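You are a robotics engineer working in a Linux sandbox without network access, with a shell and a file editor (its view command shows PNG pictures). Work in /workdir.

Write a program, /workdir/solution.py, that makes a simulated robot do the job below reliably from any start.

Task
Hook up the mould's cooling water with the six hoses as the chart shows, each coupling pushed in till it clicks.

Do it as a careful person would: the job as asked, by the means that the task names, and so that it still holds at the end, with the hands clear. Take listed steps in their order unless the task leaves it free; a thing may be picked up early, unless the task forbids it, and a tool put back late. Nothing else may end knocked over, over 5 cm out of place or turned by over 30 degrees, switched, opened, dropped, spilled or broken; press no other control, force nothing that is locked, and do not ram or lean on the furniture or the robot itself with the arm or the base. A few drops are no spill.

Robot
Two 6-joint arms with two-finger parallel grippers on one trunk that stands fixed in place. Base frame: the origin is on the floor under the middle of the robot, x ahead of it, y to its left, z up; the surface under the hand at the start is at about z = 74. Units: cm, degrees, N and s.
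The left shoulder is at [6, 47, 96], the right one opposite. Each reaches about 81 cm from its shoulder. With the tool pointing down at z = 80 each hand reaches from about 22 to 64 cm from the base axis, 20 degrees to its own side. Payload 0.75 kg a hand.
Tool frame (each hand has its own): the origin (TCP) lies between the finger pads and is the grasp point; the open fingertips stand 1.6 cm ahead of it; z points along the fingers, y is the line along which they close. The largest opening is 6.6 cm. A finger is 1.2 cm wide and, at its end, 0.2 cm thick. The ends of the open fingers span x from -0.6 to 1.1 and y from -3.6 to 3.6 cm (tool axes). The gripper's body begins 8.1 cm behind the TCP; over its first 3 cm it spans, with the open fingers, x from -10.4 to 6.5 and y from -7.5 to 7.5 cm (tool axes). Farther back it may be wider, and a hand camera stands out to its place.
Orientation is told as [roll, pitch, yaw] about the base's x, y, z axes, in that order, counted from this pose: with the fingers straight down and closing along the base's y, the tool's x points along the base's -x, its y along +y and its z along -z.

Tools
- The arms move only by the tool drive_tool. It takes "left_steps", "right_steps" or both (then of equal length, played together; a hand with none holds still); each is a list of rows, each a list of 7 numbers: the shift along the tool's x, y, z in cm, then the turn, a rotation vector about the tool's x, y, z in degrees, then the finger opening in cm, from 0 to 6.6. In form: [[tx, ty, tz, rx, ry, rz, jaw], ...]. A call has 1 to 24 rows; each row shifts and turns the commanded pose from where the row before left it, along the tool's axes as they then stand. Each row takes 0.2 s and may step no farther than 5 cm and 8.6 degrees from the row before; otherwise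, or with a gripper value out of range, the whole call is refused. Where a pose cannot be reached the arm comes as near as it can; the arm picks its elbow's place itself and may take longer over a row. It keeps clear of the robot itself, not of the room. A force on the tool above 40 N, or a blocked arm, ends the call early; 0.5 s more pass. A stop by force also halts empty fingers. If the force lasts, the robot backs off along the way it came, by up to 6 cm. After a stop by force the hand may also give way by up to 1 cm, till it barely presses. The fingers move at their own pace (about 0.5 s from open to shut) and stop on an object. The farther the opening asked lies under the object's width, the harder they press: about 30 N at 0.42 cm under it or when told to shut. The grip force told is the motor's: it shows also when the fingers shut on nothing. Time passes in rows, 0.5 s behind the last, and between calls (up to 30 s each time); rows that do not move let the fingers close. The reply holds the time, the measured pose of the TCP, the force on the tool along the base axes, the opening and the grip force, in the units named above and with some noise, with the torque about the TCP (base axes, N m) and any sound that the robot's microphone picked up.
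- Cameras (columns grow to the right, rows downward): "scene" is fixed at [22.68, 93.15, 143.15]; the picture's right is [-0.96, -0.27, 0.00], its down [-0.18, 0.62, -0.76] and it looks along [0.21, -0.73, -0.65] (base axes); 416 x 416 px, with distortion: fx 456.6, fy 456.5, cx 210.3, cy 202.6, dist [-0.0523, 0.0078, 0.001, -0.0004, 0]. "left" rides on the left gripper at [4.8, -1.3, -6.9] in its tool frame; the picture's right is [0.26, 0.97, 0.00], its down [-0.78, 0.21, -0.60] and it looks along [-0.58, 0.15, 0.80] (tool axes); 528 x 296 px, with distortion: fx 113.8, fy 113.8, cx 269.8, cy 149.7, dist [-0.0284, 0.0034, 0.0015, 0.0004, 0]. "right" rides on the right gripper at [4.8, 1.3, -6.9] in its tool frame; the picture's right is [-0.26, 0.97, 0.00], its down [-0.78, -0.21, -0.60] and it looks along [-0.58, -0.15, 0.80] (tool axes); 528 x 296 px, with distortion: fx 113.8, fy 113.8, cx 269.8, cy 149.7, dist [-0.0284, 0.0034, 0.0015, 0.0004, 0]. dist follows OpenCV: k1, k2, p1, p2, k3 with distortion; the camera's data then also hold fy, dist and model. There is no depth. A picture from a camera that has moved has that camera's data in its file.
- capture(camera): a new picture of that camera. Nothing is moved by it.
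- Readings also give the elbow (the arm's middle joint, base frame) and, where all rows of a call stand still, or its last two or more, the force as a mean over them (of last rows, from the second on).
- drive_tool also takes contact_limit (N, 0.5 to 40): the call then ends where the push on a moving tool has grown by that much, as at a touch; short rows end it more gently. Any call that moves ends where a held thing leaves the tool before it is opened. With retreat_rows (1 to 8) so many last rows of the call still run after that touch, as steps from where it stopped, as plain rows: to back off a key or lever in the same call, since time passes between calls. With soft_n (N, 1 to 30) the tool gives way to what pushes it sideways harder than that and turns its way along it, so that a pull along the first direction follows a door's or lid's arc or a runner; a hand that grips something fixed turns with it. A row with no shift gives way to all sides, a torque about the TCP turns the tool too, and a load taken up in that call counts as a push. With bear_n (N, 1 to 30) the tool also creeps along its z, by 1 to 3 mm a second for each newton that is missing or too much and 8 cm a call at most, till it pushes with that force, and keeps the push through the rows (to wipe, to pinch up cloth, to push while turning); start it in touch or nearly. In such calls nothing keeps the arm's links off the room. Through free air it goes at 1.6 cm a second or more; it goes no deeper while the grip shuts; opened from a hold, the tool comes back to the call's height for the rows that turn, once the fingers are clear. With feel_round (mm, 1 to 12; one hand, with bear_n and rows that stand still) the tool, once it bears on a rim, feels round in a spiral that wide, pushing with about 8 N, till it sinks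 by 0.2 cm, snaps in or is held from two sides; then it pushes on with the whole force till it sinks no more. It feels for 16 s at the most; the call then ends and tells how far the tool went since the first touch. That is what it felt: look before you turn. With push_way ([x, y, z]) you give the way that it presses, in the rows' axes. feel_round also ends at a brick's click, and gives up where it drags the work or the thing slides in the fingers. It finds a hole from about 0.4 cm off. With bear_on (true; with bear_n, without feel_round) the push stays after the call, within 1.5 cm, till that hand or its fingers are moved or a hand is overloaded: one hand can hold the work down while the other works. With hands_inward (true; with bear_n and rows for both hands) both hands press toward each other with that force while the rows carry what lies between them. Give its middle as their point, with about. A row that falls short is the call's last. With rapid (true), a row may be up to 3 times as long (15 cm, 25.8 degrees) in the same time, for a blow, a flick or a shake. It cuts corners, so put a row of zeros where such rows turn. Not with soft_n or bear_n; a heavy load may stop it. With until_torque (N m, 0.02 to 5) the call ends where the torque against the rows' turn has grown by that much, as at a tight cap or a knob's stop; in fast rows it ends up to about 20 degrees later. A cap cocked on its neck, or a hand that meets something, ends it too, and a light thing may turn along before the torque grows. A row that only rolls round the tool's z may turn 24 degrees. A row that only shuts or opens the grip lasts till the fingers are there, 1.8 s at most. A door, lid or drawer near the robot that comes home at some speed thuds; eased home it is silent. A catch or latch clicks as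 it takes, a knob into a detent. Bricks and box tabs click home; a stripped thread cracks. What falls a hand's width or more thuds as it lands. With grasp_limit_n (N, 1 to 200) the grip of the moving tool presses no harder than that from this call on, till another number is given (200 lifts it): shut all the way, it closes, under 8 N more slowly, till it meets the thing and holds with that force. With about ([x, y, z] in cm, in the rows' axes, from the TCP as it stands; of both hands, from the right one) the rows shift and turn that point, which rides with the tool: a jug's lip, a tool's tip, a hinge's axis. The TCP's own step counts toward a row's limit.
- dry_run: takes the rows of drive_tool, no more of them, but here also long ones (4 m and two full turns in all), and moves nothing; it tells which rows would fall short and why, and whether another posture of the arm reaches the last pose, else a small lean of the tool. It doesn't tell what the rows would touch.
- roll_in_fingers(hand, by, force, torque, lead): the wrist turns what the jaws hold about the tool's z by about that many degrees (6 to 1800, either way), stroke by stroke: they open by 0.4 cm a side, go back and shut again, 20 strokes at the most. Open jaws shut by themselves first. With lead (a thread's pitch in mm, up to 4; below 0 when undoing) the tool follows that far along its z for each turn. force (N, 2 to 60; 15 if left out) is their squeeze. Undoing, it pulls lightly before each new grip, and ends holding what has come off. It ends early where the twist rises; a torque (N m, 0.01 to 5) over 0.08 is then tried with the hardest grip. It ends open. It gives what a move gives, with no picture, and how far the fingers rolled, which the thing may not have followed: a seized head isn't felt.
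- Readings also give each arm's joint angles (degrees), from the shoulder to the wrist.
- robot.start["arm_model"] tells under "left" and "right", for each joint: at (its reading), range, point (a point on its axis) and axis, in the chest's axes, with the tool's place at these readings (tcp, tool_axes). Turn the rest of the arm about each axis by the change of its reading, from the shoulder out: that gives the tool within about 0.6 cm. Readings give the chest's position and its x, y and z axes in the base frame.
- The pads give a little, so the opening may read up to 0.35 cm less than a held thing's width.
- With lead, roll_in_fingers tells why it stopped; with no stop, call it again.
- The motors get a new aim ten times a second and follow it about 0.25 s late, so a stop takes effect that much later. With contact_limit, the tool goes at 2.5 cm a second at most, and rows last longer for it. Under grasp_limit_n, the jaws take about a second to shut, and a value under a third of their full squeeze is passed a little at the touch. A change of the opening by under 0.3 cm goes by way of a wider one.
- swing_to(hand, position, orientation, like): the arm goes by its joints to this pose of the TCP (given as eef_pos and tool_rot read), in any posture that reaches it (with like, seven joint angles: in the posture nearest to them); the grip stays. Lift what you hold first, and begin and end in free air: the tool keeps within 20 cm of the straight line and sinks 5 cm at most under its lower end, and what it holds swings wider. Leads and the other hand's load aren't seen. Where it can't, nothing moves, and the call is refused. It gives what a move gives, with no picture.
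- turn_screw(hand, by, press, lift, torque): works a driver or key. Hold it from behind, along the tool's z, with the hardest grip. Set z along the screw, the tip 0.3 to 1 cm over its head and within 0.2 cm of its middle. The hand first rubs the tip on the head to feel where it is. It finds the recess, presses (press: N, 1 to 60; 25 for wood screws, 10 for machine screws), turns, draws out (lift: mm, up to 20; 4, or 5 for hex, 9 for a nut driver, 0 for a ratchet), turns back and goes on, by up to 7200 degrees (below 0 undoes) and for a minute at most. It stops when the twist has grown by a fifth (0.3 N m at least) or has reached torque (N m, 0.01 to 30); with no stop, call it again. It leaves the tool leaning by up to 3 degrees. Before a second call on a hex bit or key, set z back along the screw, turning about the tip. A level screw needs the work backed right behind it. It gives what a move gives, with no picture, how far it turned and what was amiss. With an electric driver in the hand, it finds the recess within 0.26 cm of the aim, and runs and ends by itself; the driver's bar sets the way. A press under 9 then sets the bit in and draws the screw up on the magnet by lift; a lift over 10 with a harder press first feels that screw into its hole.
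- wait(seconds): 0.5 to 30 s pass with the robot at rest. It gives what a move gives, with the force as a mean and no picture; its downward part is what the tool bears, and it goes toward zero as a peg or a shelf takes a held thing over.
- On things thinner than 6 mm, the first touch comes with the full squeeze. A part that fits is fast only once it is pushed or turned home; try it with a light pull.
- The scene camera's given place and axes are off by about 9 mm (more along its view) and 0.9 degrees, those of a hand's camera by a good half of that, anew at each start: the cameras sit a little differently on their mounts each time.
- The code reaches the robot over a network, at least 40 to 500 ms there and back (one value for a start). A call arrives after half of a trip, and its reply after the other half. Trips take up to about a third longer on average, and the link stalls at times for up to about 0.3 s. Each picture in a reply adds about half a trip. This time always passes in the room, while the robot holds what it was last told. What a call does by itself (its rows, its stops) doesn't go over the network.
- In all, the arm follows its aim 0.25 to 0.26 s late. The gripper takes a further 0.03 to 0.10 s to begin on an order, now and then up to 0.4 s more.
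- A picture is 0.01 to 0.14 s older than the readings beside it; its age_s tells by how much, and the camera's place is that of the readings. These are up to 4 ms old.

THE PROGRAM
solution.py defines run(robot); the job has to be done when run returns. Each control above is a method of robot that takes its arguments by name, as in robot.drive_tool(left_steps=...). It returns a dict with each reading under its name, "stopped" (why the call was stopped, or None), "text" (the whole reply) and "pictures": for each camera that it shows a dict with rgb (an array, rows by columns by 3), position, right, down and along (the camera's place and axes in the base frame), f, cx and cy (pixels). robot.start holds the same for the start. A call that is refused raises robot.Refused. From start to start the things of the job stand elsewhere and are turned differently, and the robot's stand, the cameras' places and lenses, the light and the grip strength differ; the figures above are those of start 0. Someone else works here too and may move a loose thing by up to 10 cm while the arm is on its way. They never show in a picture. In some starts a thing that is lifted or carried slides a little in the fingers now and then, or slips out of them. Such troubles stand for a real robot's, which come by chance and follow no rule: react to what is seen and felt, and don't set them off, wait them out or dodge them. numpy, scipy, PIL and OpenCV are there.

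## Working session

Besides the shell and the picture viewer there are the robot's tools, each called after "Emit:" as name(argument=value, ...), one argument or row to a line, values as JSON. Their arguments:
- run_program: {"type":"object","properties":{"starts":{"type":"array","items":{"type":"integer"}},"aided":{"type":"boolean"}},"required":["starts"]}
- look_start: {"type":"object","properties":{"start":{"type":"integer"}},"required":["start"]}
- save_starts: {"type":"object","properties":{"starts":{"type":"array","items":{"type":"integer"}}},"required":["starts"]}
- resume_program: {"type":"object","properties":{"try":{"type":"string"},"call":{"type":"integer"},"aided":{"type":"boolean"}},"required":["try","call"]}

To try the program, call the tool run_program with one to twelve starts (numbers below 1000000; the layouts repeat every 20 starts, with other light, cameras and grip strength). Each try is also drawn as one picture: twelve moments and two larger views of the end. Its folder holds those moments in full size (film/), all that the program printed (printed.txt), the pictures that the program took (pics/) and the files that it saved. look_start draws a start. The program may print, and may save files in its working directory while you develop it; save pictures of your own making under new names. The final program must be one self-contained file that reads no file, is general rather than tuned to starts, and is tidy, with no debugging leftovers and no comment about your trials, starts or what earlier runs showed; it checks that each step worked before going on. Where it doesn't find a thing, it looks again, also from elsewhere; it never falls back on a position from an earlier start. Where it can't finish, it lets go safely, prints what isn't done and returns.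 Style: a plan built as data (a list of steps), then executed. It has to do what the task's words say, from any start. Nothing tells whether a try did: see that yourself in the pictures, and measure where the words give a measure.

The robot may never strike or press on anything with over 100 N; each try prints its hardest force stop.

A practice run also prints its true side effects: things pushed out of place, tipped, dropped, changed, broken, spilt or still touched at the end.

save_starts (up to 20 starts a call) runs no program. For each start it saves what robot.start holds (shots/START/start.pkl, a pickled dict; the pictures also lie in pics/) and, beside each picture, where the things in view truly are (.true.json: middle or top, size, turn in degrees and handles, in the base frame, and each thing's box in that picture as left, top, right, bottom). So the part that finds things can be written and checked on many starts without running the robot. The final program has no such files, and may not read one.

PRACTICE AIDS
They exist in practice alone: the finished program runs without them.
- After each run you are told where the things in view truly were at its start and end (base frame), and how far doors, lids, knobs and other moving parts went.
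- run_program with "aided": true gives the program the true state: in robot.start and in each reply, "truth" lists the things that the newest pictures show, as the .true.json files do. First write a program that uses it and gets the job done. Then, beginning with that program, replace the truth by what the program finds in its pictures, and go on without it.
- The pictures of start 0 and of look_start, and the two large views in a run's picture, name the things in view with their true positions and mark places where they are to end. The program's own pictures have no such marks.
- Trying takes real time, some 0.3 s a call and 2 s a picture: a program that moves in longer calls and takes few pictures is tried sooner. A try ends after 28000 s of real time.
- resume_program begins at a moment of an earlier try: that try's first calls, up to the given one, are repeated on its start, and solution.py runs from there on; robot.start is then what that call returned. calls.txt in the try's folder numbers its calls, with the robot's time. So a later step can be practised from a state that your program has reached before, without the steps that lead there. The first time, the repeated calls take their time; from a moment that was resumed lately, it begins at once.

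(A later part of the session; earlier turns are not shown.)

```bash
cd /workdir; sed -n 1,420p src/f_job.py
```

```text
# ---------------------------------------------------------------- planning

# The gripper's body and cameras, as points in the tool's axes.
BODY = np.vstack([grid((-3, 3), (-7.5, -4, 0, 4, 7.5), [-8.1]),
                  grid((-10.4, -7), (-2.5, 2.5), [-8.1]),
                  grid([6.5], (-3, 0, 3), [-8.1]), grid([4.8], (-3, 0, 3), [-6.4])])
# A plugged coupling and its hose: places along it, and the room to be left round each of them.
# Farther back the hose gives way.
STUB = np.arange(-15.1, 1.7, 0.7)
STUB_ROOM = np.interp(STUB, (-7.5, -4.5, -2.5, -1.8), (-0.7, 0.2, 0.6, 0.9))
GRASP_JAW = 2.5
PITCHES = (-20, -5, 5, 10, 15, 20, 25, 30, 35)
ROLLS = (-36, -28, -20, -12, -6, 0, 6, 12, 20, 28, 36)
# The cost of having to lay a coupling down and take it anew, and that of what cannot be done.
SECOND_GRASP = 4.5
HOPELESS = 25.0


def ports_of(names):
    return tuple(PORTS.index(name) for name in names)


def partner(port):
    """The other port of this one's hose."""
    hose = next(hose for half in CHART for hose in half if PORTS[port] in hose)
    return sum(ports_of(hose)) - port


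def side_of(port):
    """1 where that other port lies to the left, else -1."""
    return 1 if partner(port) < port else -1


def cheapest(options):
    return min(options, key=lambda option: option[0])


def hand_along(axis, pitch, roll=0):
    """The tool's axes over a direction, its fingers leaning ahead by pitch, rolled about it."""
    return frame_along(axis) @ euler('XY', [roll, -pitch]) @ FINGERS_DOWN


def hand_for(held, axis, roll=0):
    """The tool's axes that point a held coupling along a direction."""
    side = unit(np.cross(np.cross(held.axis, [0, 1, 0]), held.axis))
    return frame_along(axis) @ euler('x', roll) @ [held.axis, side, np.cross(held.axis, side)]


def overreach(arm, p, R):
    return 0.05 * max(arm.stretch(p, R) - 55, 0) ** 2 + 10 * max(arm.stretch(p, R) - 59, 0)


def gap_to(coupling, points, back=-3.0):
    """The least distance of the points from a coupling."""
    along = np.clip((points - coupling.centre) @ coupling.axis, back, 1.6)
    return norm(points - coupling.at(along)).min() - 0.9


def finger_gaps(points, jaw):
    """The distances of points, in the tool's axes, from the wedge that the fingers span."""
    x, y, z = points.T
    levels = np.array([(level, *xs, ys[1]) for level, xs, ys in FINGER[::-1]]).T
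    front, back, thick = (np.interp(z, levels[0], row) for row in levels[1:])
    return np.max([front - x, x - back, 0.9 * (abs(y) - jaw / 2 - thick), z - FINGER[0][0]], axis=0)


def grasp_place(coupling, R, spot, under):
    """Where the tool takes a coupling, the lower finger's tip so far under its axis."""
    tips = np.vstack([finger_corners(GRASP_JAW, sign)[:4] for sign in (-1, 1)])
    up = frame_along(coupling.axis)[:, 2]
    below = -((tips - [0.3, 0, 0]) @ R.T @ up).min()
    depth = (below - under) / -(R[:, 2] @ up)
    return coupling.at(spot) - R @ [0.3, 0, depth]


def grasp_pose(coupling, pitch, roll=0, spot=SLEEVE):
    """The fingers go deeper where they are rolled, or where they take a thin or raised part."""
    R = hand_along(coupling.axis, pitch, roll)
    raised = np.clip(coupling.at(spot)[2] - LYING_Z - 0.3, 0, 0.3)
    under = 0.75 + max(raised, 0.3 * (spot not in SLEEVE_SPOTS)) + 0.012 * abs(roll)
    return grasp_place(coupling, R, spot, under), R


class Bench:
    """What is known of the blocks and the couplings, and where there is room among them."""

    def __init__(self, blocks):
        self.mouths, self.axes = port_poses(blocks)
        self.middle = self.mouths[4:8, 1].mean()
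        self.slants = [self._slant(mouth, axis) for mouth, axis in zip(self.mouths, self.axes)]
        self.stubs = [self._stub(port) for port in range(len(PORTS))]
        self.loose = []
        self.begun, self.plugged = set(), set()

    def _slant(self, mouth, axis):
        """The angle at which a port is approached, to pass a block that stands out beside it."""
        return max(sorted(range(-21, 22, 3), key=abs), key=lambda angle: min(self.block_gap(
            mouth - np.outer(np.arange(3, 9, 0.3), euler('z', angle) @ axis)), 1.65))

    def _stub(self, port):
        """The places along a plugged coupling and its hose, which bends as little as it can from
        the U that it is at rest, and sags."""
        one, other = self.seated(port), self.seated(partner(port))
        length = HOSE_LENGTH[one.colour]
        along, step = np.linspace(0, length, 21, retstep=True)
        rest = np.clip((along[1:] - (length + step) / 2) / HOSE_BEND + np.pi / 2, 0, np.pi)
        first, last = (np.arctan2(c.axis[1], c.axis[0]) for c in (one, other))

        def hose(yaws):
            return one.at(-3) - step * np.cumsum(heading(yaws - side_of(port) * rest), axis=0)

        def misfit(yaws):
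            return np.r_[np.diff(np.r_[first, yaws, last]), hose(yaws)[-1] - other.at(-3)]
        points = np.vstack([one.at([TIP, -3]), hose(least_squares(misfit, 0 * rest).x)])
        points[1:, 2] -= 0.045 * length * np.sin(np.pi * along / length) ** 2
        return np.transpose([np.interp(-3 - STUB, np.r_[-3 - TIP, along], row) for row in points.T])

    def seated(self, port):
        """A coupling as it sits in a port."""
        return Coupling(PORT_COLOURS[port], self.mouths[port] - (TIP - SEATED) * self.axes[port],
                        self.axes[port], port=port)

    def half_plugged(self, colour):
        """The ports that hold one end of a hose of this colour whose other end is loose."""
        return [port for port in self.plugged
                if PORT_COLOURS[port] == colour and partner(port) not in self.plugged]

    def is_free(self, coupling):
        """Whether a coupling belongs to a hose that is plugged nowhere."""
        if coupling.mate:
            return coupling.mate.port is None
        return not self.half_plugged(coupling.colour) and any(
            PORT_COLOURS[port] == coupling.colour for port in set(range(len(PORTS))) - self.plugged)

    def hangs_in(self, coupling, port):
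        """Whether a coupling is one that was left in this port."""
        off = (coupling.centre - self.seated(port).centre) * [1, 1, 0.6]
        return port in self.begun and norm(off) < 1.6

    def is_port(self, view, coupling):
        """Whether what shows as a coupling is an empty port, or sits in one for good."""
        return any(in_line(view, coupling, self.seated(port), 1.3)
                   and (port in self.plugged or coupling.axis @ self.axes[port] < 0.8)
                   and ((coupling.colour == 'red') == (colour == 'red') or coupling.found < 0.55)
                   for port, colour in enumerate(PORT_COLOURS))

    def take_stock(self, view, around, within):
        """The loose couplings in a view; they replace what was known of that place."""
        seen = [coupling for coupling in find_couplings(view, HOSE_LENGTH, around, within)
                if not self.is_port(view, coupling)]
        self.loose = seen + [old for old in self.loose
                             if (norm(old.centre[:2] - around[:2]) > 0.6 * within
                                 or view.sample(view.free, old.at([-2, 2])).min() < 1)
                             and all(norm(old.centre - new.centre) > 3 for new in seen)]
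        return seen

    def block_gap(self, points):
        """The least distance of the points from the blocks and from the core's guide pins."""
        gaps = []
        for first, (_, offsets), rim in zip((0, 4, 8), BLOCKS, BLOCK_RIMS):
            x, y, z = ((points - self.mouths[first]) @ frame_along(self.axes[first])).T
            aside = np.maximum(y, -y - offsets[-1]) - rim
            gaps.append(np.max([-x, x - 13, aside, z - 3.8], axis=0))
        gaps.append(np.max([1 - x, x - 12, aside + 1, z - 7], axis=0))
        return np.min(gaps)

    def crowding(self, p, R, jaw, others=()):
        """A cost for the hand being too near the blocks, the bench and other couplings."""
        fingers = np.vstack([finger_corners(jaw, sign) for sign in (-1, 1)]).reshape(2, 4, 4, 3)
        fingers = p + np.linspace(fingers[:, :-1], fingers[:, 1:], 4).reshape(-1, 3) @ R.T
        body = p + BODY @ R.T
        gap = min(body[:, 2].min() - TABLE_Z - 1.5, self.block_gap(body),
                  np.maximum(body[:, 0] - 18, body[:, 2] - 85).min())

        def overlap(stub):
            return max((STUB_ROOM + 0.2 - finger_gaps((stub - p) @ R, jaw)).max(), 0)
        return (12 * max(0.4 - gap, 0) + 12 * max(0.4 - self.block_gap(fingers), 0)
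                + 12 * sum(overlap(self.stubs[port]) for port in self.plugged
                           if norm(self.mouths[port] - p) < 20)
                + 0.4 * sum(overlap(other.at(STUB)) for other in others))

    def entry_pose(self, held, R, mouth, port, depth, slant=None):
        """The tool's pose when the held coupling's tip is so deep in the port; R is how it ends."""
        if slant is None:
            slant = self.slants[port] * np.interp(depth, (-1.8, -0.3, 0.8), (1, 0.45, 0))
        swing = turn(np.radians(slant) * UP)
        return mouth + swing @ (depth * self.axes[port] - R @ held.at(TIP)), swing @ R

    def sight_pose(self, arm, held, R, mouth, port, depth):
        """A pose before the port from which the camera sees it between the fingers."""
        options = []
        for slant in range(-28, 29, 4):
            p, axes = self.entry_pose(held, R, mouth, port, depth, slant)
            p = p + arm.peep(axes)
            gap = self.block_gap(p + held.at([-1.8, 0, 1.6]) @ axes.T)
            options.append((self.crowding(p, axes, 2.5) + 12 * max(1.5 - gap, 0) + (slant / 15) ** 2
                            + overreach(arm, p, axes), arm.within_reach(p, axes, 59), axes))
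        return cheapest(options)[1:]

    def plan_entry(self, arm, held, port, lean=0):
        """The cost of plugging a coupling so held into the port, and the tool's axes for it. lean
        is the roll of the hand that would suit best."""
        options, best = [], (HOPELESS, hand_for(held, self.axes[port]))
        for roll in range(-40, 41, 4):
            R = hand_for(held, self.axes[port], roll)
            home = self.mouths[port] + SEATED * self.axes[port] - R @ held.at(TIP)
            options.append((((roll - lean) / 25) ** 2 + overreach(arm, home, R), home, R))
        for cost, home, R in sorted(options, key=lambda option: option[0]):
            for depth, jaw in ((SEATED, 2.1), (0.4, 1.7), (-0.8, 1.7)):
                if cost < best[0]:
                    pose = self.entry_pose(held, R, self.mouths[port], port, depth)
                    cost += 0.4 * self.crowding(*pose, jaw)
            if cost < best[0]:
                best = cheapest([best, (cost + arm.strain(home, R), R)])
        return best

    def entry_costs(self, arms, port):
        """The cost of plugging into a port for each hold: arm, pitch of its fingers, and spot.
        Fingers that lean far ahead have no firm hold at the back of the sleeve."""
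        coupling = self.seated(port)
        costs = dict.fromkeys(itertools.product(arms, PITCHES, SPOTS), np.inf)
        for arm, pitch, spot in costs:
            if spot in SLEEVE_SPOTS and (spot >= SLEEVE or pitch < 30):
                held = coupling.seen_from(*grasp_pose(coupling, pitch, 0, spot))
                costs[arm, pitch, spot] = self.plan_entry(arm, held, port)[0]
        return costs

    def plan_grasp(self, coupling, holds, spots=None):
        """The best way to take a coupling: cost, arm, and pitch, roll and spot. holds tells what
        each hold will cost later on; at worst the coupling is laid down and taken anew. spots
        tells what else speaks against each spot."""
        others = [c for c in self.loose if 1.2 < norm(c.centre - coupling.centre) < 12]
        options, best, least = [], (np.inf,), min(holds.values())
        for (arm, pitch, spot), later in holds.items():
            cost = (((pitch - 14) / 20) ** 2 + SPOTS[spot] + (spots[spot] if spots else 0)
                    + min(later - least, SECOND_GRASP) + 0.003 * norm(coupling.centre - arm.read_p))
            stiff = 20 if spot in SLEEVE_SPOTS else 14
            options += [(cost + abs(roll) / 40 + (roll / stiff) ** 2, arm, (pitch, roll, spot))
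                        for roll in ROLLS]
        for cost, arm, grasp in sorted(options, key=lambda option: option[0]):
            if cost < best[0]:
                p, R = grasp_pose(coupling, *grasp)
                cost += overreach(arm, p, R)
                cost += self.crowding(p, R, GRASP_JAW, others) if cost < best[0] else 0
                cost += arm.strain(p, R) if cost < best[0] else 0
                best = cheapest([best, (cost, arm, grasp)])
        return best

    def front(self, ports):
        """The middle of the loop that a hose between these ports makes."""
        return np.mean([self.mouths[port] - 10 * self.axes[port] for port in ports], axis=0)

    def in_the_way(self, places, ports, margin=4):
        """Whether something at any of these places hinders the hose between these ports."""
        axes = frame_along(unit(self.axes[list(ports)].sum(0)))
        left, right = (((places - mouth) @ axes).T for mouth in self.mouths[sorted(ports)])
        depth = HOSE_LENGTH[PORT_COLOURS[ports[0]]] / 2 + 3
        return np.max([left[1], -right[1], -(left[0] + right[0]) / 2 - depth], 0).min() < margin

    def free_place(self, arm, coupling, ports, goal):
        """Where to lay a hose, near the goal but out of the way of the one for these ports: the
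        cost and the place for this end of it. It matters least to cover a black hose, as those
        are needed last."""
        others = [Coupling(c.colour, np.r_[c.centre[:2], LYING_Z], unit(c.axis * [1, 1, 0]))
                  for c in self.loose + list(map(self.seated, self.plugged))
                  if c not in coupling.ends()]
        length = HOSE_LENGTH[coupling.colour] / 2
        shape = grid(np.linspace(3, -length, 8), np.array([0, 3, 6, 9]) * coupling.side
                     if coupling.side else (-8, -4, 0, 4, 8), [0])
        R, options = hand_along(heading(0), 15), []
        for place in grid(np.arange(22 + length, 59, 3), self.middle + np.arange(-48, 49, 2),
                          [LYING_Z]):
            cover = place + shape
            cost = (overreach(arm, place, R) + 0.08 * norm((cover.mean(0) - goal)[:2])
                    + sum(max(2 - gap_to(c, cover, -HOSE_LENGTH[c.colour] / 2), 0)
                          * (0.4 if c.colour == 'black' else 1.5) for c in others)
                    + 3 * max(3.5 - self.block_gap(cover), 0)
                    + 3 * max(abs(cover[:, 1] - self.middle).max() - 50, 0)
                    + 15 * bool(ports and self.in_the_way(cover[shape[:, 0] > -4], ports, 6)))
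            options.append((cost, place))
        return cheapest(options)

    def toward(self, port):
        """Axes at a port: ahead, toward the other port of its hose, and up."""
        return frame_along(self.axes[port]) * [1, side_of(port), 1]

    def aside(self, port, taken, distances):
        """A step toward a hose's second port; none unless its half's other hose is plugged."""
        distance = distances[PORT_COLOURS[port]]
        neighbour = port - side_of(port) * np.sign(distance)
        return self.toward(port)[:, 1] * distance * (neighbour in taken)

    def landing(self, port, taken=()):
        """Where a hose's second end lies once the first is in this port, if no block hinders it."""
        return (self.mouths[port] + self.toward(port) @ LANDING[PORT_COLOURS[port]]
                + self.aside(port, taken, SHIFT))

    def lack_of_room(self, port, end, taken):
        """How much room the fingers lack, between the taken ports, to grip that second end here.
        A hose bulges outward, so more is needed outside it."""
        other, side, lacks = partner(port), side_of(port), [0]
        for way, needed in ((1, 5.5), (-1, 4.5)):
            if other + way * side in taken:
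                stub = self.seated(other + way * side)
                lacks.append(needed - way * side * (end - stub.centre) @ np.cross(UP, stub.axis))
        return max(lacks)

    def detour(self, port, taken):
        """Where off its port a hose's first end comes down, so that the second one, which hangs
        from it, comes to lie clear of the blocks and the taken ports."""
        detour = self.aside(port, taken, DETOUR)
        while self.block_gap(self.landing(port) + detour) < 0:
            detour = detour - self.axes[port]
        return detour

    def lean(self, port, R):
        """The roll of the hand, which has taken a first end with the axes R, that swings the second
        end wide where that has to come down beyond the half's other hose."""
        side, outward = side_of(port), self.toward(port)[:, 1]
        if partner(port) in self.plugged or self.aside(port, self.plugged, DETOUR) @ outward <= 0:
            return 0
        return side * np.clip(side * np.degrees(np.arcsin(R[2, 1])) + 10, 1, 30)

    def sweep(self, port, taken):
        """The first end's sweep, where the second end is short of room without it."""
        lack = self.lack_of_room(port, self.landing(port), taken)
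        return self.aside(port, taken, SWEEP) * (lack > 1.5)

    def landing_cost(self, port, taken):
        """A cost for beginning a hose at this port; a block pushes the second end aside."""
        end, other = self.landing(port, taken), partner(port)
        push = max(1 - (self.mouths[other] - end) @ self.axes[other], 0)
        return self.lack_of_room(port, end + push * self.toward(port)[:, 1], taken) + 0.5 * push

    def open_spot(self, port):
        """Where to lay down the coupling for this port so that it can be taken again."""
        first = partner(port)
        if first not in self.plugged:
            return self.mouths[port] - 9 * self.axes[port]
        shifts = np.outer(np.linspace(0, 3, 13), self.aside(first, self.plugged, SHIFT))
        place = min(self.landing(first) - self.axes[first] + shifts,
                    key=lambda place: self.lack_of_room(first, place, self.plugged))
        while self.block_gap(place) < 4:
            place = place - 0.5 * self.axes[first]
        return place


# ---------------------------------------------------------------- the job

TRIES = 7
# Poses of the left hand (x, y, z, pitch) from which the hoses and the ports show; mirrored for
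# the right one. Each further list is used only if the ports have not all been found.
SURVEYS = [[(35, 38, 100, 4), (31, 12, 100, 4), (40, 6, 93, 36), (45, 12, 89, 50),
            (44, 26, 90, 46)],
           [(40, 34, 92, 40), (48, 20, 90, 48), (36, 16, 91, 45), (48, 2, 90, 48)],
           [(48, 40, 90, 48), (34, 28, 93, 40), (42, 18, 88, 54), (38, 0, 91, 45)]]
# Looks for a hose's second end: how far ahead of where it is due and how far beyond, the doubt
# that its pairing may have, and the hand's height over the bench.
SECOND_LOOKS = [(-8, 0, 14, 24), (-6, 6, 18, 24), (-3, -5, 18, 14), (-3, 5, 22, 14),
                (-8, -8, 18, 24), (2, 0, 26, 24), (-14, -4, 18, 24), (-6, -18, 18, 24),
                (-4, -7, 26, 14), (-11, 2, 26, 24)]


def rise(arm, jaw, *poses):
    """Take the empty hand up out of the work, and on through these poses."""
    p, R = arm.pose()
    if p[2] < 86:
        back = p - 3 * R[:, 2]
        arm.move((back, R), (np.r_[back[:2], max(back[2], 88)], R))
    arm.jaw = jaw
    if arm.move(*poses) and poses[-1][0][2] > 90:
        arm.check_aim()


def park(arm):
    p = np.array([28, 47 * arm.sign, 105])
    if norm(arm.pose()[0] - p) > 4:
        rise(arm, OPEN, (p, hand_along(heading(0), 0)))


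def let_go(arm):
    if arm.jaw < GRASP_JAW:
        arm.grip(arm.jaw)
        arm.grip(GRASP_JAW)


def hanging_height(coupling):
    """How high a coupling has to be for its hose to hang clear of those on the bench."""
    return TABLE_Z + 0.95 * HOSE_LENGTH[coupling.colour]


def carry(arm, held, height, goal, detour=None):
    """Lift a coupling, nose up so that its hose does not lever it in the fingers, and bring it to
    the goal, coming down over the detour if there is one. If its hose catches, put it back."""
    p, R = arm.pose()
    back = p + 3 * unit(UP - R[:, 2]) - 1.5 * unit((R @ held.axis) * [1, 1, 0])
    nose_up = euler('y', -min(1.5 * (height - PORT_Z), 28))
    way = [(arm.within_reach(np.r_[place[:2], max(height, back[2] + 3)], axes @ nose_up),
            axes @ nose_up) for place, axes in ((back, R), detour or goal)]
    if detour:
        way.append((arm.within_reach(detour[0] + 5 * UP, detour[1], 59), detour[1]))
    if arm.move((back, R), *way, (goal[0] + 2.2 * UP, goal[1]), goal):
        return True
    if arm.width > 0.5:
        arm.move((np.r_[back[:2], min(arm.pose()[0][2], 88)], R), (back, R))
    let_go(arm)
    return False


class Insertion:
    """Plugs in the coupling that an arm holds in front of its port."""

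    # Forces with which it is pushed, each with a wiggle to the left and up.
    PUSHES = [(7, 0, 0), (14, 0, 0), (19, 0, 0), (23, 0, 0), (25, 0, 0.25), (26, 0, -0.2),
              (26, 0.2, 0), (27, -0.2, 0)]

    def __init__(self, bench, arm, held, port):
        self.bench, self.arm, self.held, self.port = bench, arm, held, port
        self.mouth, self.axis = bench.mouths[port], bench.axes[port]
        self.lean = bench.lean(port, arm.pose()[1])
```

```bash
cd /workdir; sed -n 420,1012p src/f_job.py
```

```text
        self.lean = bench.lean(port, arm.pose()[1])
        self.R = bench.plan_entry(arm, held, port, self.lean)[1]

    def pose(self, depth):
        return self.bench.entry_pose(self.held, self.R, self.mouth, self.port, depth)

    def sight_pose(self, depth):
        return self.bench.sight_pose(self.arm, self.held, self.R, self.mouth, self.port, depth)

    def tip(self):
        """Where the coupling's tip is: its depth in the port, to the left and up."""
        p, R = self.arm.pose()
        return (p + R @ self.held.at(TIP) - self.mouth) @ frame_along(self.axis)

    def bring(self):
        """Carry the coupling to the port: a second end low, a first one with its hose hanging."""
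        arm, held, (p, R) = self.arm, self.held, self.sight_pose(-4.5)
        if partner(self.port) in self.bench.plugged:
            return carry(arm, held, PORT_Z + min(3 + 0.3 * norm(p - arm.pose()[0]), 9), (p, R))
        aside = self.bench.detour(self.port, self.bench.plugged)
        detour = p + aside, hand_for(held, R @ held.axis, self.lean) if self.lean else R
        return carry(arm, held, hanging_height(held), (p, R), detour if aside.any() else None)

    def trails(self, view):
        """Whether the hose's other end lies beside the held one, on the side of its own port.
        Where it lies beyond the half's other hose, little of it shows."""
        p, axes = self.arm.pose()[0], self.bench.toward(self.port)
        seen = find_couplings(view, [self.held.colour], p + axes @ [-1, 11, 0], 12)
        across = np.r_[p[:2], LYING_Z] + grid(range(-7, -1), np.arange(3, 20, 0.3), [0]) @ axes.T
        hose = view.sample(view.share[self.held.colour] * view.free, across).reshape(6, -1)
        note('trails', [((c.centre - p) @ axes, c) for c in seen], hose.max(1))  #DEV
        return (hose.max(1) > 0.85).sum() > (0 if self.lean else 3) or any(
            (c.centre - p) @ axes[:, 1] > 1.8 and c.axis @ self.axis > 0.3
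            and not self.bench.is_port(view, c) for c in seen)

    def sight(self, view):
        """Measure the coupling and the port's mouth in one picture. Tell whether each was found."""
        p, R = self.arm.pose()
        held = find_held(view, p, R, self.held.colour)
        centre, axes = p + R @ held.centre, frame_along(R @ held.axis)
        body = Coupling(held.colour, centre, axes[:, 0])  #DEV
        note('held', held.centre, np.degrees(np.arcsin(held.axis[1:])), held.found, body, true=body)  #DEV
        if held.found < 0.45:
            return False, False
        self.held = held
        view.hide(centre + coupling_outline('red', (view.p - centre) @ axes)[0] @ axes.T)
        due = self.bench.mouths[self.port]
        fits = [fit_port([view], held.colour, self.mouth + frame_along(self.axis) @ shift,
                         self.axis, (2, 1, 1, 0.1, 0.5, 0.5))
                for shift in grid([0], (0, -0.5, 0.5), (0, -0.5, 0.5))]
        place, found = max(fits, key=lambda fit: fit[1])
        # Its size, the block's face and its height each tell how far along its ray the port is.
        ray = place - view.p
        places = [place, view.on_level(ray, PORT_Z),
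                  view.p + ray * ((due - view.p) @ self.axis) / (ray @ self.axis)]
        note('port', np.array(places)[:, 2] - PORT_Z, found, np.mean(places, 0))  #DEV
        if found > 0.5:
            self.mouth = np.mean(places, axis=0)
        return True, found > 0.5

    def aim(self, view, most):
        """Bring the coupling right before the port and measure both there. False if they do not
        show, or if plugging it as it is held would cost more than the most."""
        if self.arm.width < SLEEVE_WIDTH or not self.sight(view)[0]:
            return False
        cost, self.R = self.bench.plan_entry(self.arm, self.held, self.port, self.lean)
        note('entry', cost, most)  #DEV
        return (cost < most and self.arm.move(self.sight_pose(-3.8), self.sight_pose(-2.8))
                and all(self.sight(self.arm.look())))

    def sweep(self):
        """Draw the hose's second end to where it can be gripped."""
        p, R = self.pose(-1.6)
        aside = self.bench.sweep(self.port, self.bench.plugged)
        if partner(self.port) in self.bench.plugged or not aside.any():
            return True
        far = self.arm.within_reach(p + 4.5 * UP + aside, R, 59)
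        note('SWEEP', far - p)  #DEV
        return (self.arm.move((p + 2.6 * UP, R), (far, R))
                and self.arm.move((p + 2.6 * UP, R), self.pose(-2)))

    def lead_in(self):
        """Lead the tip into the port's mouth. False if something is in the way."""
        for depth in (-1.7, -1.2, -0.8, -0.55, -0.35):
            done = self.arm.move(self.pose(depth))
            note('lead', self.tip(), self.arm.force, tip=self.arm)  #DEV
            if not done or self.tip()[0] < depth - 0.9:
                return False
            if depth > -1 and norm(self.tip()[1:]) < 0.07:
                break
        self.arm.move(self.pose(-0.2), touch=True)
        note('enter', self.tip(), self.arm.force, tip=self.arm)  #DEV
        self.arm.move(self.pose(0.5), touch=True)
        note('enter', self.tip(), self.arm.force, tip=self.arm)  #DEV
        return True

    def push(self):
        """Push harder and harder along the port's axis, till the coupling clicks or the fingers
        slide along it. False if its tip has missed the hole."""
        arm, axes, drift, stops = self.arm, frame_along(self.axis), np.zeros(3), 0
        slid = 1.85 if arm.width > SLEEVE_WIDTH else 2.8
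        self.R = turn(np.cross(self.R @ self.held.axis, self.axis + 0.01 * UP)) @ self.R
        for force, left, up in self.PUSHES:
            aim = np.array([0, left, up + 0.003 * force])
            for share in (1, 0.7):
                p, R = self.pose(self.tip()[0] + 0.2)
                stops += not arm.press(p + axes @ (aim - drift), R, share * force * self.axis)
                note('push', force, self.tip(), arm.force, arm.clicked, tip=arm)  #DEV
                if not arm.clicked:
                    break
            drift += (self.tip() - aim) * [0, 0.4, 0.4] * (left == up == 0)
            least = np.interp(force, (7, 14, 19, 23), (-0.3, 0.25, 0.5, 0.6))
            if arm.clicked or stops > 2 or not least < self.tip()[0] < slid:
                break
        return arm.clicked or self.tip()[0] > 0.6

    def regrip(self, deeper):
        """Grip the coupling that hangs in the port behind its sleeve."""
        arm, under = self.arm, 1.2 + 1.2 * abs(self.R[2, 1]) + deeper
        hanging = Coupling(self.held.colour, self.mouth - (TIP - DETENT) * self.axis,
                           unit(self.axis + 0.04 * UP))
        arm.move((grasp_place(hanging, self.R, FERRULE - 1, 0.75), self.R), touch=True)
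        seen = fit_coupling([arm.look()], hanging, (0.3, 0.2, 0.1, 0.1, 2, 2))
        note('hanging', hanging, seen, true=seen)  #DEV
        if seen.found < 0.3:
            return False
        for spot in (FERRULE - 0.1, FERRULE - 0.7):
            if arm.width > SLEEVE_WIDTH:
                let_go(arm)
                p = grasp_place(seen, self.R, spot, under)
                arm.move((p - 0.5 * self.axis, self.R))
                arm.move((p, self.R), touch=True)
                arm.grip(0)
                note('regrip', arm.force, arm.pose()[0] - p, tip=arm)  #DEV
        held = seen.seen_from(*arm.pose())
        self.held = Coupling(held.colour, held.centre * [1, 0, 1], unit(held.axis * [1, 0, 1]))
        return arm.width > 0.7

    def holds(self):
        """Whether the coupling stays in the port under a light pull."""
        depth = self.tip()[0]
        for pull in (0.5, 1.2):
            self.arm.press(self.pose(depth)[0] - pull * self.axis, self.R, -6 * pull * self.axis)
        note('PULL', self.tip()[0] - depth, self.arm.force, tip=self.arm)  #DEV
        return self.arm.width > 0.7 and self.tip()[0] > depth - 0.9

    def push_home(self):
        """Let go of the coupling in the port. Till it has clicked, take it again and push against
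        the back of its sleeve; if that does not help, take it out."""
        arm = self.arm
        self.bench.begun.add(self.port)
        for attempt in range(4):
            let_go(arm)
            if not arm.clicked and self.regrip(0.2 * attempt):
                self.push()
                arm.grip(0)
                if attempt and not arm.clicked:
                    arm.clicked = self.holds()
                    if not arm.clicked:
                        self.draw_back()
                        return self.give_up()
        let_go(arm)
        note('released', arm.force, tip=arm)  #DEV
        return arm.clicked

    def draw_back(self):
        self.bench.begun.discard(self.port)
        self.arm.move(self.pose(-0.3), self.pose(-1.8), self.sight_pose(-4.5), touch=True)

    def give_up(self):
        """Lay the coupling down in front of the port."""
        arm, (p, R) = self.arm, self.arm.pose()
        if arm.width > 0.5:
            p = np.r_[p[:2], max(p[2], TABLE_Z + 2.6)]
            low = (p + self.held.at([-1, 1]) @ R.T)[:, 2].min()
            drop = np.clip(low - LYING_Z - 0.7, 0, p[2] - TABLE_Z - 2.4)
            place = self.bench.open_spot(self.port) - R @ self.held.centre
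            place = arm.within_reach(np.r_[place[:2], p[2]], R, 58.5)
            arm.move((p, R), (place, R), (place - drop * UP, R), touch=True)
        arm.grip(GRASP_JAW)
        return False

    def resume(self):
        """Go on with a coupling that has been gripped where it hung in the port."""
        self.mouth = self.mouth + frame_along(self.axis) @ (self.tip() - [DETENT, 0, 0])
        self.R, self.arm.clicked = self.arm.pose()[1], False
        return self.push_home()

    def run(self, view, most):
        """True once it has clicked; each new try aims a little differently."""
        for nudge in ([0, 0, 0.03], [-0.2, 0, 0.14], [-0.1, 0, -0.12]):
            if not self.aim(view, most):
                break
            self.mouth = self.mouth + frame_along(self.axis) @ nudge
            self.arm.clicked = False
            if self.sweep() and self.lead_in() and self.push():
                return self.push_home()
            self.draw_back()
            view = self.arm.look()
        return self.give_up()


class Job:
    def __init__(self, robot):
        self.arms = [Arm(robot, 'left'), Arm(robot, 'right')]
        self.bench = None
        self.failures = []
        self.last_laid = Coupling('none', np.zeros(3), heading(0))

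    def take_turn(self, arm):
        for other in self.arms:
            if other is not arm:
                park(other)

    # ---- looking

    def survey(self):
        """Find the ports, the couplings and the errors of the hands and their cameras."""
        views, sights, result = [[], []], [], None
        for poses in SURVEYS:
            for hand, arm in enumerate(self.arms):
                self.take_turn(arm)
                for x, y, z, pitch in poses:
                    arm.move((np.array([x, y * arm.sign, z]), hand_along(heading(0), pitch)))
                    views[hand].append(arm.look())
                arm.mount_error = find_mount_error(views[hand])
                sights += [(hand, arm.correct(view), find_rings(view))
                           for view, pose in zip(views[hand][-len(poses):], poses) if pose[3] > 20]
            result = adjust_survey(self.arms, sights)
            if result:
                break
        if not result:
            return False
        self.bench = Bench(result[0])
        for arm, offset, own in zip(self.arms, result[1], views):
            arm.offset = offset
            note('hand', arm.mount_error, np.degrees(offset))  #DEV
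            for view in map(arm.correct, own[:2]):
                self.bench.take_stock(view, view.p + [17, 0, 0], 26)
        note('blocks', result[0] * [1, 1, 57.3])  #DEV
        return True

    def look_from(self, p, R):
        """A picture from about this pose, taken with the nearer hand."""
        arm = min(self.arms, key=lambda arm: norm(p[:2] - arm.shoulder[:2])
                  + 0.2 * norm(p[:2] - arm.pose()[0][:2]))
        self.take_turn(arm)
        rise(arm, OPEN, (arm.within_reach(p, R), R))
        return arm.look()

    def look_over(self, place, limit=14, height=24):
        """The loose couplings around a place, paired where the doubt stays under the limit."""
        p = np.array([np.clip(place[0] - 11 * height / 24, 27, 52), place[1], TABLE_Z + height])
        view = self.look_from(p, hand_along(heading(0), np.clip(1.6 * (place[0] - p[0]), 2, 18)))
        seen = self.bench.take_stock(view, place, 22)
        for colour in {coupling.colour for coupling in seen}:
            find_mates(view, [c for c in seen if c.colour == colour]
                       + list(map(self.bench.seated, self.bench.half_plugged(colour))), limit)
        return seen

    def look_closely(self, arm, coupling, within):
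        """Find a coupling again in a new picture. The result is that, and the coupling or None."""
        view = arm.look()
        seen = find_couplings(view, [coupling.colour],
                              view.on_level(coupling.centre - view.p, LYING_Z), 8)
        refitted = [c for c in [fit_loose(view, coupling)] if c.found > 0.45]

        def change(new):
            return (norm(np.cross(new.centre - coupling.centre, unit(new.centre - view.p)))
                    + 3 * norm((new.axis - coupling.axis)[:2]))

        def alike(couplings):
            return [c for c in couplings if change(c) < within and not self.bench.is_port(view, c)]
        return view, min(alike(seen) or alike(refitted), key=change, default=None)

    def examine(self, coupling):
        """A coupling as it shows with its whole hose; None if it is no longer there."""
        for looks, aside in enumerate((0, 7, -7)):
            if coupling and not coupling.mate:
                place = coupling.centre + frame_along(coupling.axis) @ [-7, aside, 0]
                near = [(norm(c.centre - coupling.centre), c)
                        for c in self.look_over(place, 12 + 2 * looks)
                        if c.colour == coupling.colour]
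                coupling = cheapest(near + [(12, coupling if looks < 2 else None)])[1]
        return coupling

    def find_hose(self, ports):
        """An end of a free hose for these ports: of one that lies before them, else of the
        outermost. None if there is none on the bench or on the blocks."""
        bench, front = self.bench, self.bench.front(ports)
        side = np.sign(front[1] - bench.middle)
        for looks, (x, y) in enumerate(grid((42, 60, 34), (45, 25, 5, -15, -35, -50))):
            known = [c for c in bench.loose if c.colour == PORT_COLOURS[ports[0]]
                     and (looks > 2 or norm(c.centre - front) < 40)
                     and (not c.mate or c.mate.port is None)]
            best = max(known, default=None,
                       key=lambda c: side * c.centre[1] + 40 * min(c.found, 0.6)
< truncated lines 298-303 >
... c not in (best, coupling)]
            self.look_over(np.array([x, bench.middle + y * side, 0]))
        return None

    def find_second_end(self, port):
        """The loose end of the hose that is plugged into this port, or None. A coupling that lies
        far from where it is due counts only if it is surely paired and no look finds a nearer one.
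        """
        bench, colour, far = self.bench, PORT_COLOURS[port], [None]
        due = bench.landing(port, bench.plugged)
        for x, y, limit, height in SECOND_LOOKS:
            seen = [c for c in self.look_over(due + [x, y * side_of(port), 0], limit, height)
                    if c.colour == colour]
            ends = [c for c in seen if (c.mate.port == port if c.mate else limit > 20)]
            near = [c for c in seen if bench.hangs_in(c, partner(port))
                    or c in ends and norm(c.centre - due) < 9]
            note('choices', ends, near)  #DEV
            if near:
                return min(near, key=lambda c: norm(c.centre - due) - 30 * bool(c.mate))
            far += ends if limit < 20 else []
        return far[-1]

    # ---- handling

    def failed_at(self, coupling, spots=SPOTS):
        """How often a coupling could not be taken by these spots where this one lies."""
        return sum(norm((coupling.centre - place)[:2]) < 1.8
                   for place, spot in self.failures if spot in spots)

    def approach(self, coupling, holds):
        """Bring the open fingers over a coupling, looking again on the way. The result is the
        arm, the coupling (None if it cannot be taken) and the way to take it. A coupling that lies
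        half hidden and has been missed before is tried for even if a look does not find it."""
        bench, hidden = self.bench, self.failed_at(coupling) > 0
        tried = {spot: 4 * self.failed_at(coupling, [spot]) for spot in SPOTS}
        cost, arm, grasp = bench.plan_grasp(coupling, holds, tried)
        note('grasp', cost, arm.side, *grasp)  #DEV
        holds = {hold: later for hold, later in holds.items() if arm in hold}
        self.take_turn(arm)
        level = Coupling(coupling.colour, coupling.centre, unit(coupling.axis * [1, 1, 0.3]))
        p, R = grasp_pose(level, *grasp[:2])
        p = p + [0, 0, 7] - 2 * level.axis
        while bench.crowding(p - UP, R, 5) > 0:
            p = p + UP
        p = arm.within_reach(p, R, 58.5)
        rise(arm, 4.5, (np.r_[p[:2], max(p[2] + 1, 89)], R), (p, R))
        view, seen = self.look_closely(arm, coupling, 3.5)
        note('hover', seen, true=seen)  #DEV
        if not seen and not hidden:
            return arm, None, grasp
        coupling, arm.jaw = seen or coupling, GRASP_JAW
        spots = {spot: cost + tried[spot] for spot, cost in spot_costs(view, coupling).items()}
        for _ in range(3):
            cost, _, grasp = bench.plan_grasp(coupling, holds, spots)
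            note('grasp', cost, *grasp[:2], 'spot', grasp[2])  #DEV
            p, R = grasp_pose(coupling, *grasp)
            crowding, away = bench.crowding(p, R, GRASP_JAW), unit(UP - R[:, 2])
            if crowding > 9 or not arm.move((p + 4.5 * away, R), (p + 2.6 * away, R)):
                return arm, None, grasp
            _, seen = self.look_closely(arm, coupling, 1.5)
            note('near', seen, true=seen)  #DEV
            if not seen and not hidden:
                return arm, None, grasp
            coupling = seen or coupling
            if bench.crowding(*grasp_pose(coupling, *grasp), GRASP_JAW) < crowding + 2.5:
                break
        return arm, coupling, grasp

    def pick(self, coupling, holds):
        """Grip a coupling. The result is the arm and the coupling in its tool's axes, or None.
        The grasp counts as a failure till it has served its purpose."""
        bench, ends = self.bench, coupling.ends()
        arm, coupling, grasp = self.approach(coupling, holds)
        self.failures.append((ends[0].centre, grasp[2]))
        bench.loose = [Coupling(c.colour, c.centre, c.axis, c.found) for c in bench.loose
                       if c not in ends]
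        if not coupling:
            return None
        if abs(coupling.axis[2]) < 0.1:
            coupling.axis = unit(coupling.axis * [1, 1, 0])
        p, R = grasp_pose(coupling, *grasp)
        away = unit(UP - R[:, 2])
        free = arm.move((p + 1.7 * away, R))
        if free and abs((arm.pose()[0] - p - 1.7 * away) @ R[:, 1]) > 0.2:
            free = arm.move((p + 1.4 * away, R))
        if not free:
            return None
        arm.move((p, R), touch=True)
        note('down', (arm.pose()[0] - p) @ frame_along(coupling.axis), arm.force)  #DEV
        if abs(grasp[1]) > 10:
            # A rolled hand's lower finger comes off the bench as it closes, so it can go deeper.
            arm.grip(2.0 if grasp[2] in SLEEVE_SPOTS else 1.5)
            arm.move((p + (GRASP_JAW + 0.3 - arm.jaw) * abs(R[2, 1]) * R[:, 2], R), touch=True)
            note('DEEPER', (arm.pose()[0] - p) @ R, arm.force)  #DEV
        if not arm.grip(0):
            arm.grip(0)
        note('width', arm.width, arm.force, LOG[-1][5][arm.side + '_grip_force'] if LOG[-1][0] == 'move' else '')  #DEV
        if not 0.5 < arm.width < 2.0:
            arm.grip(GRASP_JAW)
            return None
        return arm, coupling.seen_from(*arm.pose())

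    def lay_down(self, arm, held, place):
        """Lift a hose by the held end till it hangs free, and lay that end down at this place."""
        self.last_laid = Coupling(held.colour, place, heading(0))
        R = hand_for(held, heading(0))
        p = place - R @ held.centre
        p[2] = max(p[2], LYING_Z + 1) + 1.2
        if carry(arm, held, hanging_height(held), (p, R)):
            arm.grip(GRASP_JAW)

    def lay_out(self, ends, ports, goal):
        """Take a hose by the handiest of these ends and lay it near the goal, clear of the ports.
        If it has just been laid out and its ends still cross, the other end serves better."""
        bench, holds = self.bench, list(itertools.product(self.arms, PITCHES, SPOTS))
        off, last = cheapest([(norm((c.at(TIP) - self.last_laid.at(TIP))[:2])
                               + 3 * norm(c.axis - self.last_laid.axis), c) for c in ends])
        coupling = min(ends, key=lambda c: bench.plan_grasp(c, dict.fromkeys(holds, 0))[0]
                       - 4 * c.found + 3 * self.failed_at(c) + 7 * (c is last and off < 6))
        places = {arm: bench.free_place(arm, coupling, ports, goal) for arm in self.arms}
        note('=== park', 'P' if ports else 'T', coupling, coupling.side, list(places.values()), job=self)  #DEV
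        picked = self.pick(coupling, {hold: places[hold[0]][0] for hold in holds})
        if picked:
            self.failures.pop()
            self.lay_down(*picked, places[picked[0]][1])
        self.look_below()

    def look_below(self):
        """See what lies where the last hand has been at work."""
        self.look_over(min(self.arms, key=lambda arm: arm.read_p[2]).read_p - [5, 0, 0])

    def plug(self, coupling, port, wary=False):
        """Take a coupling to a port and plug it in. If wary, it goes in only when the hose's second
        end is seen to lie on the proper side."""
        bench = self.bench
        note('=== plug', port, coupling, job=self)  #DEV
        holds = bench.entry_costs(self.arms, port)
        picked = self.pick(coupling, holds)
        if not picked:
            return False
        arm, held = picked
        insertion = Insertion(bench, arm, held, port)
        if port in bench.begun and norm(insertion.tip() - [DETENT, 0, 0]) < 1.5:
            return insertion.resume()
        if (partner(port) in bench.plugged and arm.width < SLEEVE_WIDTH
                and norm((coupling.centre - bench.open_spot(port))[:2]) < 6):
            return insertion.give_up()
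        if not insertion.bring():
            return False
        view = arm.look()
        if wary and not insertion.trails(view):
            note('ASTRAY')  #DEV
            front = bench.front((port, partner(port)))
            self.lay_down(arm, held, bench.free_place(arm, held, (), front)[1])
            return False
        return insertion.run(view, min(holds.values()) + SECOND_GRASP)

    def mark_plugged(self, port):
        self.bench.plugged.add(port)
        self.failures.pop()

    # ---- the steps of the plan

    def make_room(self, *ports):
        """Move the couplings of other hoses out of the place that the one between these ports will
        take; of a hose that could be mistaken for it, the loop too."""
        bench = self.bench
        front, colour = bench.front(ports), PORT_COLOURS[ports[0]]
        loop = np.array([0, -HOSE_LENGTH[colour] / 3])
        for _ in range(0 if bench.plugged & set(ports) else TRIES):
            self.look_over(front - [3, 0, 0])
            own = self.find_hose(ports)
            strays = [c for c in bench.loose if own and c not in own.ends() and c.found > 0.5
                      and bench.in_the_way(c.at(loop * (c.colour == colour)), ports)
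                      and bench.block_gap(c.centre) > 0.3
                      and bench.is_free(c) and self.failed_at(c) < 2]
            if not strays:
                break
            stray = self.examine(max(strays, key=lambda c: c.found - self.failed_at(c)))
            if stray and bench.is_free(stray):
                alike = [c.centre[1] for c in bench.loose + list(map(bench.seated, bench.plugged))
                         if c.colour == stray.colour and c not in stray.ends()]
                side = (bench.middle - front[1] if stray.colour == colour
                        else stray.centre[1] - np.mean(alike or [bench.middle]))
                self.lay_out(stray.ends(), ports, [40, bench.middle + 34 * np.sign(side), 0])

    def plug_first_end(self, port, other):
        """Plug an end of a free hose into the port. A hose that does not lie in a flat U, or that
        cannot be taken by the right end, is laid out anew first."""
        bench, ports, tries = self.bench, (port, other), 0
        for attempt in range(0 if bench.plugged & set(ports) else TRIES + 3):
            hose = self.find_hose(ports)
            if not hose:
                break
            holds = bench.entry_costs(self.arms, port)
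            fit = [c for c in hose.ends() if bench.hangs_in(c, port) or c.side == side_of(port)
                   and bench.plan_grasp(c, holds)[0] + 2.5 * self.failed_at(c) < SECOND_GRASP]
            if not fit:
                self.lay_out(hose.ends(), (), bench.front(ports) - [5, 0, 0])
            elif self.plug(fit[0], port, wary=tries < 3):
                self.mark_plugged(port)
                break
            else:
                note('FAILED', port)  #DEV
                tries += 1
                self.look_below()

    def plug_second_end(self, *ports):
        """Plug the loose end of the hose that sits in one of these ports into the other."""
        bench = self.bench
        free, taken = sorted(ports, key=lambda port: port in bench.plugged)
        for _ in range(TRIES if bench.plugged & set(ports) == {taken} else 0):
            coupling = self.find_second_end(taken)
            if not coupling:
                break
            if self.plug(coupling, free):
                self.mark_plugged(free)
                break
            note('FAILED', free)  #DEV

    def inspect(self):
        """Look at all the ports; one that shows empty has to be plugged again."""
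        bench, shifts = self.bench, 0.3 * grid([0], range(-2, 3), range(-2, 3))
        for first in (8, 4, 0):
            axis = bench.axes[first]
            view = self.look_from(bench.mouths[first:first + 4].mean(0) - 11 * axis + 12.5 * UP,
                                  hand_along(axis, 42))
            for _, place in find_rings(view):
                off = norm(np.cross(bench.mouths - view.p, unit(place - view.p)))
                due = bench.seated(int(off.argmin()))
                if off.min() < 1.2 and likeness(view, due.colour, due.centre + shifts,
                                                due.axis + 0 * shifts).max() < 0.46:
                    note('EMPTY', due.port)  #DEV
                    bench.plugged.discard(due.port)
        for arm in self.arms:
            arm.popped = False

    def clear_hands(self):
        for arm in sorted(self.arms, key=lambda arm: arm.pose()[0][2]):
            let_go(arm)
            park(arm)


def make_plan(bench, arms):
    """The steps of the job. In each half the red hose lies inside the blue one; these four go in
    the order that leaves the hands the most room. The black ones come last."""
    @functools.cache
    def entry_cost(port, neighbours):
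        later = copy.copy(bench)
        later.plugged = neighbours
        return min(later.entry_costs(arms, port).values())

    def cost(hoses):
        ports = sum(hoses, ())
        return (0.1 * sum(bench.in_the_way(c.centre, hoses[0]) for c in bench.loose)
                + sum(bench.landing_cost(ports[i], ports[:i]) for i in range(0, len(ports), 2))
                + 0.4 * sum(entry_cost(port, frozenset(ports[:i]) & {port - 1, port + 1})
                            for i, port in enumerate(ports)))

    def orders(half):
        for hoses in itertools.permutations(map(ports_of, half[:2])):
            yield from itertools.product(*[(ports, ports[::-1]) for ports in hoses])

    hoses = min((first + second for halves in itertools.permutations(CHART)
                 for first, second in itertools.product(*map(orders, halves))), key=cost)
    note('cost', cost(hoses))  #DEV
    loops = sorted((ports_of(half[2]) for half in CHART), reverse=hoses[-1] > hoses[0])
    return [(action, *ports) for ports in [*hoses, *loops]
            for action in ('make_room', 'plug_first_end', 'plug_second_end')] + [('inspect',)]


def run(robot):
    job = Job(robot)
    plan = make_plan(job.bench, job.arms) if resumed(job) or job.survey() else []  #DEV plan = make_plan(job.bench, job.arms) if job.survey() else []
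    note('plan', plan[1::3])  #DEV
    plugged = job.bench.plugged if plan else set()
    for action, *ports in (plan * 2)[:STEPS]:  #DEV for action, *ports in plan * 2:
        try:
            getattr(job, action)(*ports)
            if any(arm.popped for arm in job.arms):
                job.inspect()
        except (robot.Refused, ArithmeticError, ValueError) as error:
            print('Step', action, [PORTS[port] for port in ports], 'broke off:', error)
            import traceback; note('EXCEPTION', traceback.format_exc())  #DEV
            job.clear_hands()
        if action == 'inspect' and len(plugged) == len(PORTS):
            break
    job.clear_hands()
    save_log(job)  #DEV
    missing = [name for port, name in enumerate(PORTS) if port not in plugged]
    print('Not connected: ' + ', '.join(missing) if missing else 'All six hoses are connected.')
```

```bash
cd /workdir; python3 build.py TRIES=5; cat src/z_dev.py; cat dev/sum.py
```

```text
1909 lines


import os, pickle, sys, time
np.set_printoptions(precision=2, suppress=True, linewidth=250)
LOG, LAST, STEPS = [], {'t': 0, 'calls': 0, 'T0': time.time()}, 99
Coupling.__repr__ = lambda c: '%s(%.2f %.2f %.2f y%.0f r%.0f f%.2f)' % (c.colour[2], *c.centre, np.degrees(np.arctan2(c.axis[1], c.axis[0])), np.degrees(np.arcsin(c.axis[2])), c.found)
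def _near(p):
    T = [t for t in LAST.get('truth') or [] if t['name'] == 'hose coupling']
    if not T: return None
    t = min(T, key=lambda t: norm(np.array(t['centre']) - p))
    return Coupling('true', np.array(t['centre']), heading(np.radians(t['yaw'] + 90), np.radians(t.get('tilt', 90) - 90)))
def note(*a, true=None, tip=None, job=None):
    s = ' '.join(f'{x:.2f}' if isinstance(x, float) else str(x).replace('\n', '') for x in a).replace('np.float64', '')
    if true is not None and _near(true.centre): s += f' TRUE {_near(true.centre)}'
    if tip is not None and _near(tip.pose()[0]):
        c = _near(tip.pose()[0]); s += f' w{tip.width} TIP {c.centre + 3 * c.axis} ' + ' '.join(str(c).split()[3:5])
    LOG.append(('note', s))
    if job: LOG.append(('state', LAST['t'], _state(job))); save_log(job)
    if 'quiet' in LAST: print(s)
    else:
        with open('notes.txt', 'a') as f: print(f"{LAST['t']:.0f} c{LAST['calls']} p{sum(l[0] == 'pic' for l in LOG) - 1} {s}", file=f)
def _state(job):
    b = job.bench
    return dict(mouths=b.mouths, axes=b.axes, plugged=set(b.plugged), loose=[(c.colour, c.centre, c.axis, c.found) for c in b.loose],
                arms=[{k: copy.deepcopy(v) for k, v in vars(a).items() if k != 'robot'} for a in job.arms], calls=LAST['calls']) if b else None
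def _bench(st):
    b = Bench(np.c_[st['mouths'][::4, :2], np.arctan2(st['axes'][::4, 1], st['axes'][::4, 0])])
    b.plugged, b.begun, b.loose = set(st['plugged']), set(st['plugged']), [Coupling(*c) for c in st['loose']]
    return b
def log_move(arm, before, aims, reply):
    LAST.update(t=reply['t'], truth=reply.get('truth'), calls=LAST['calls'] + 1)
    LOG.append(('move', arm.side, np.array(aims), before, arm.q, reply, sys._getframe(2).f_code.co_name))
    ex = [l for l in reply['text'].split('\n') if l and not l.startswith(('t:', 'left', 'right', 'chest', 'stops so', 'heard: snap'))]
    if ex or reply['stopped']: note('EXTRA', reply['stopped'], ex)
def log_picture(arm, picture):
    LAST['calls'] += 1
    LOG.append(('pic', arm.side, picture, (arm.read_p, arm.read_R, arm.q, arm.width), (arm.offset, arm.mount_error), LAST.get('truth'), sys._getframe(2).f_code.co_name))
def save_log(job):
    with open('log.pkl', 'wb') as f: pickle.dump((LOG, _state(job), time.time() - LAST['T0']), f)
def resumed(job):
    t = job.arms[0].robot.start['t']
    if t < 1: return False
    L = pickle.load(open('/workdir/runs/' + open('/workdir/resume.txt').read().strip() + '/log.pkl', 'rb'))[0]
    st = min((l for l in L if l[0] == 'state'), key=lambda l: abs(l[1] - t))[2]
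    job.bench = _bench(st)
    for a, d in zip(job.arms, st['arms']): vars(a).update(d)
    LAST['calls'] = st['calls']
    return True
import sys,re
for run in sys.argv[1:]:
    d='/workdir/runs/'+run.replace('_','_start');print('##',run)
    cur='';looks=0
    for l in open(d+'/notes.txt'):
        t,c,p,rest=l.rstrip().split(' ',3);w=rest.split()
        nums=lambda s:[float(x) for x in re.findall(r'-?\d+\.?\d*',s)]
        if w[0]=='choices': looks+=1
        elif w[0]=='===':
            if cur:print(cur)
            cur=f'{t} {c} {p} L{looks} >{w[2]}';looks=0
        elif w[0]=='grasp':
            cur+=f' {w[2][0]}' if w[2] in('left','right') else f' k{float(w[1]):.1f} p{w[2]}'+(f' r{w[3]}' if w[3]!='0' else '')+(f' s{w[5]}' if w[5]!='-0.70' else '')
        elif w[0] in('hover','near') and w[1]=='None': cur+=f' NO-{w[0]}({p})'
        elif w[0]=='down':
            n=nums(rest)
            if max(map(abs,n[:3]))>.3: cur+=f' down{n[:3]}'
        elif w[0]=='width': cur+=f' w{w[1]}' if abs(float(w[1])-1.66)>.06 else ''
        elif w[0]=='held': n=nums(rest);cur+=f' h{n[4]:.0f}'+(f'?{n[5]:.2f}' if n[5]<.65 else '')
        elif w[0]=='port': n=nums(rest);cur+=f',?{n[3]:.2f}' if n[3]<.7 else ''
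        elif w[0]=='entry' and float(w[1])>2: cur+=f' E{w[1]}'
        elif w[0]=='push':
            n=nums(rest)
            if not cur.endswith('!'): cur=re.sub(r' P\S*$','',cur)+f' P{n[0]:.0f}@{n[1]:.1f}'+('!' if 'True' in rest else '')
        elif w[0]=='regrip': cur+=' RG'+re.search(r' w([\d.]+)',rest).group(1) if ' w' in rest else ' RG'
        elif w[0]=='EXTRA': cur+=f' X{c}<'+re.sub(r'None |the |\W*commanded pose.*','',rest[6:])[:34]+'>'
        elif w[0]=='FAILED': cur+=' FAIL'
        elif w[0]=='trails': cur+=' t'+'/'.join('%.0f'%nums(x)[1] for x in rest.split('array')[1:] if nums(x)[1]>1.8)
        elif w[0]=='plan': pass
        elif w[0].isupper() : cur+=' '+rest[:60]
    print(cur,'L',looks)
```

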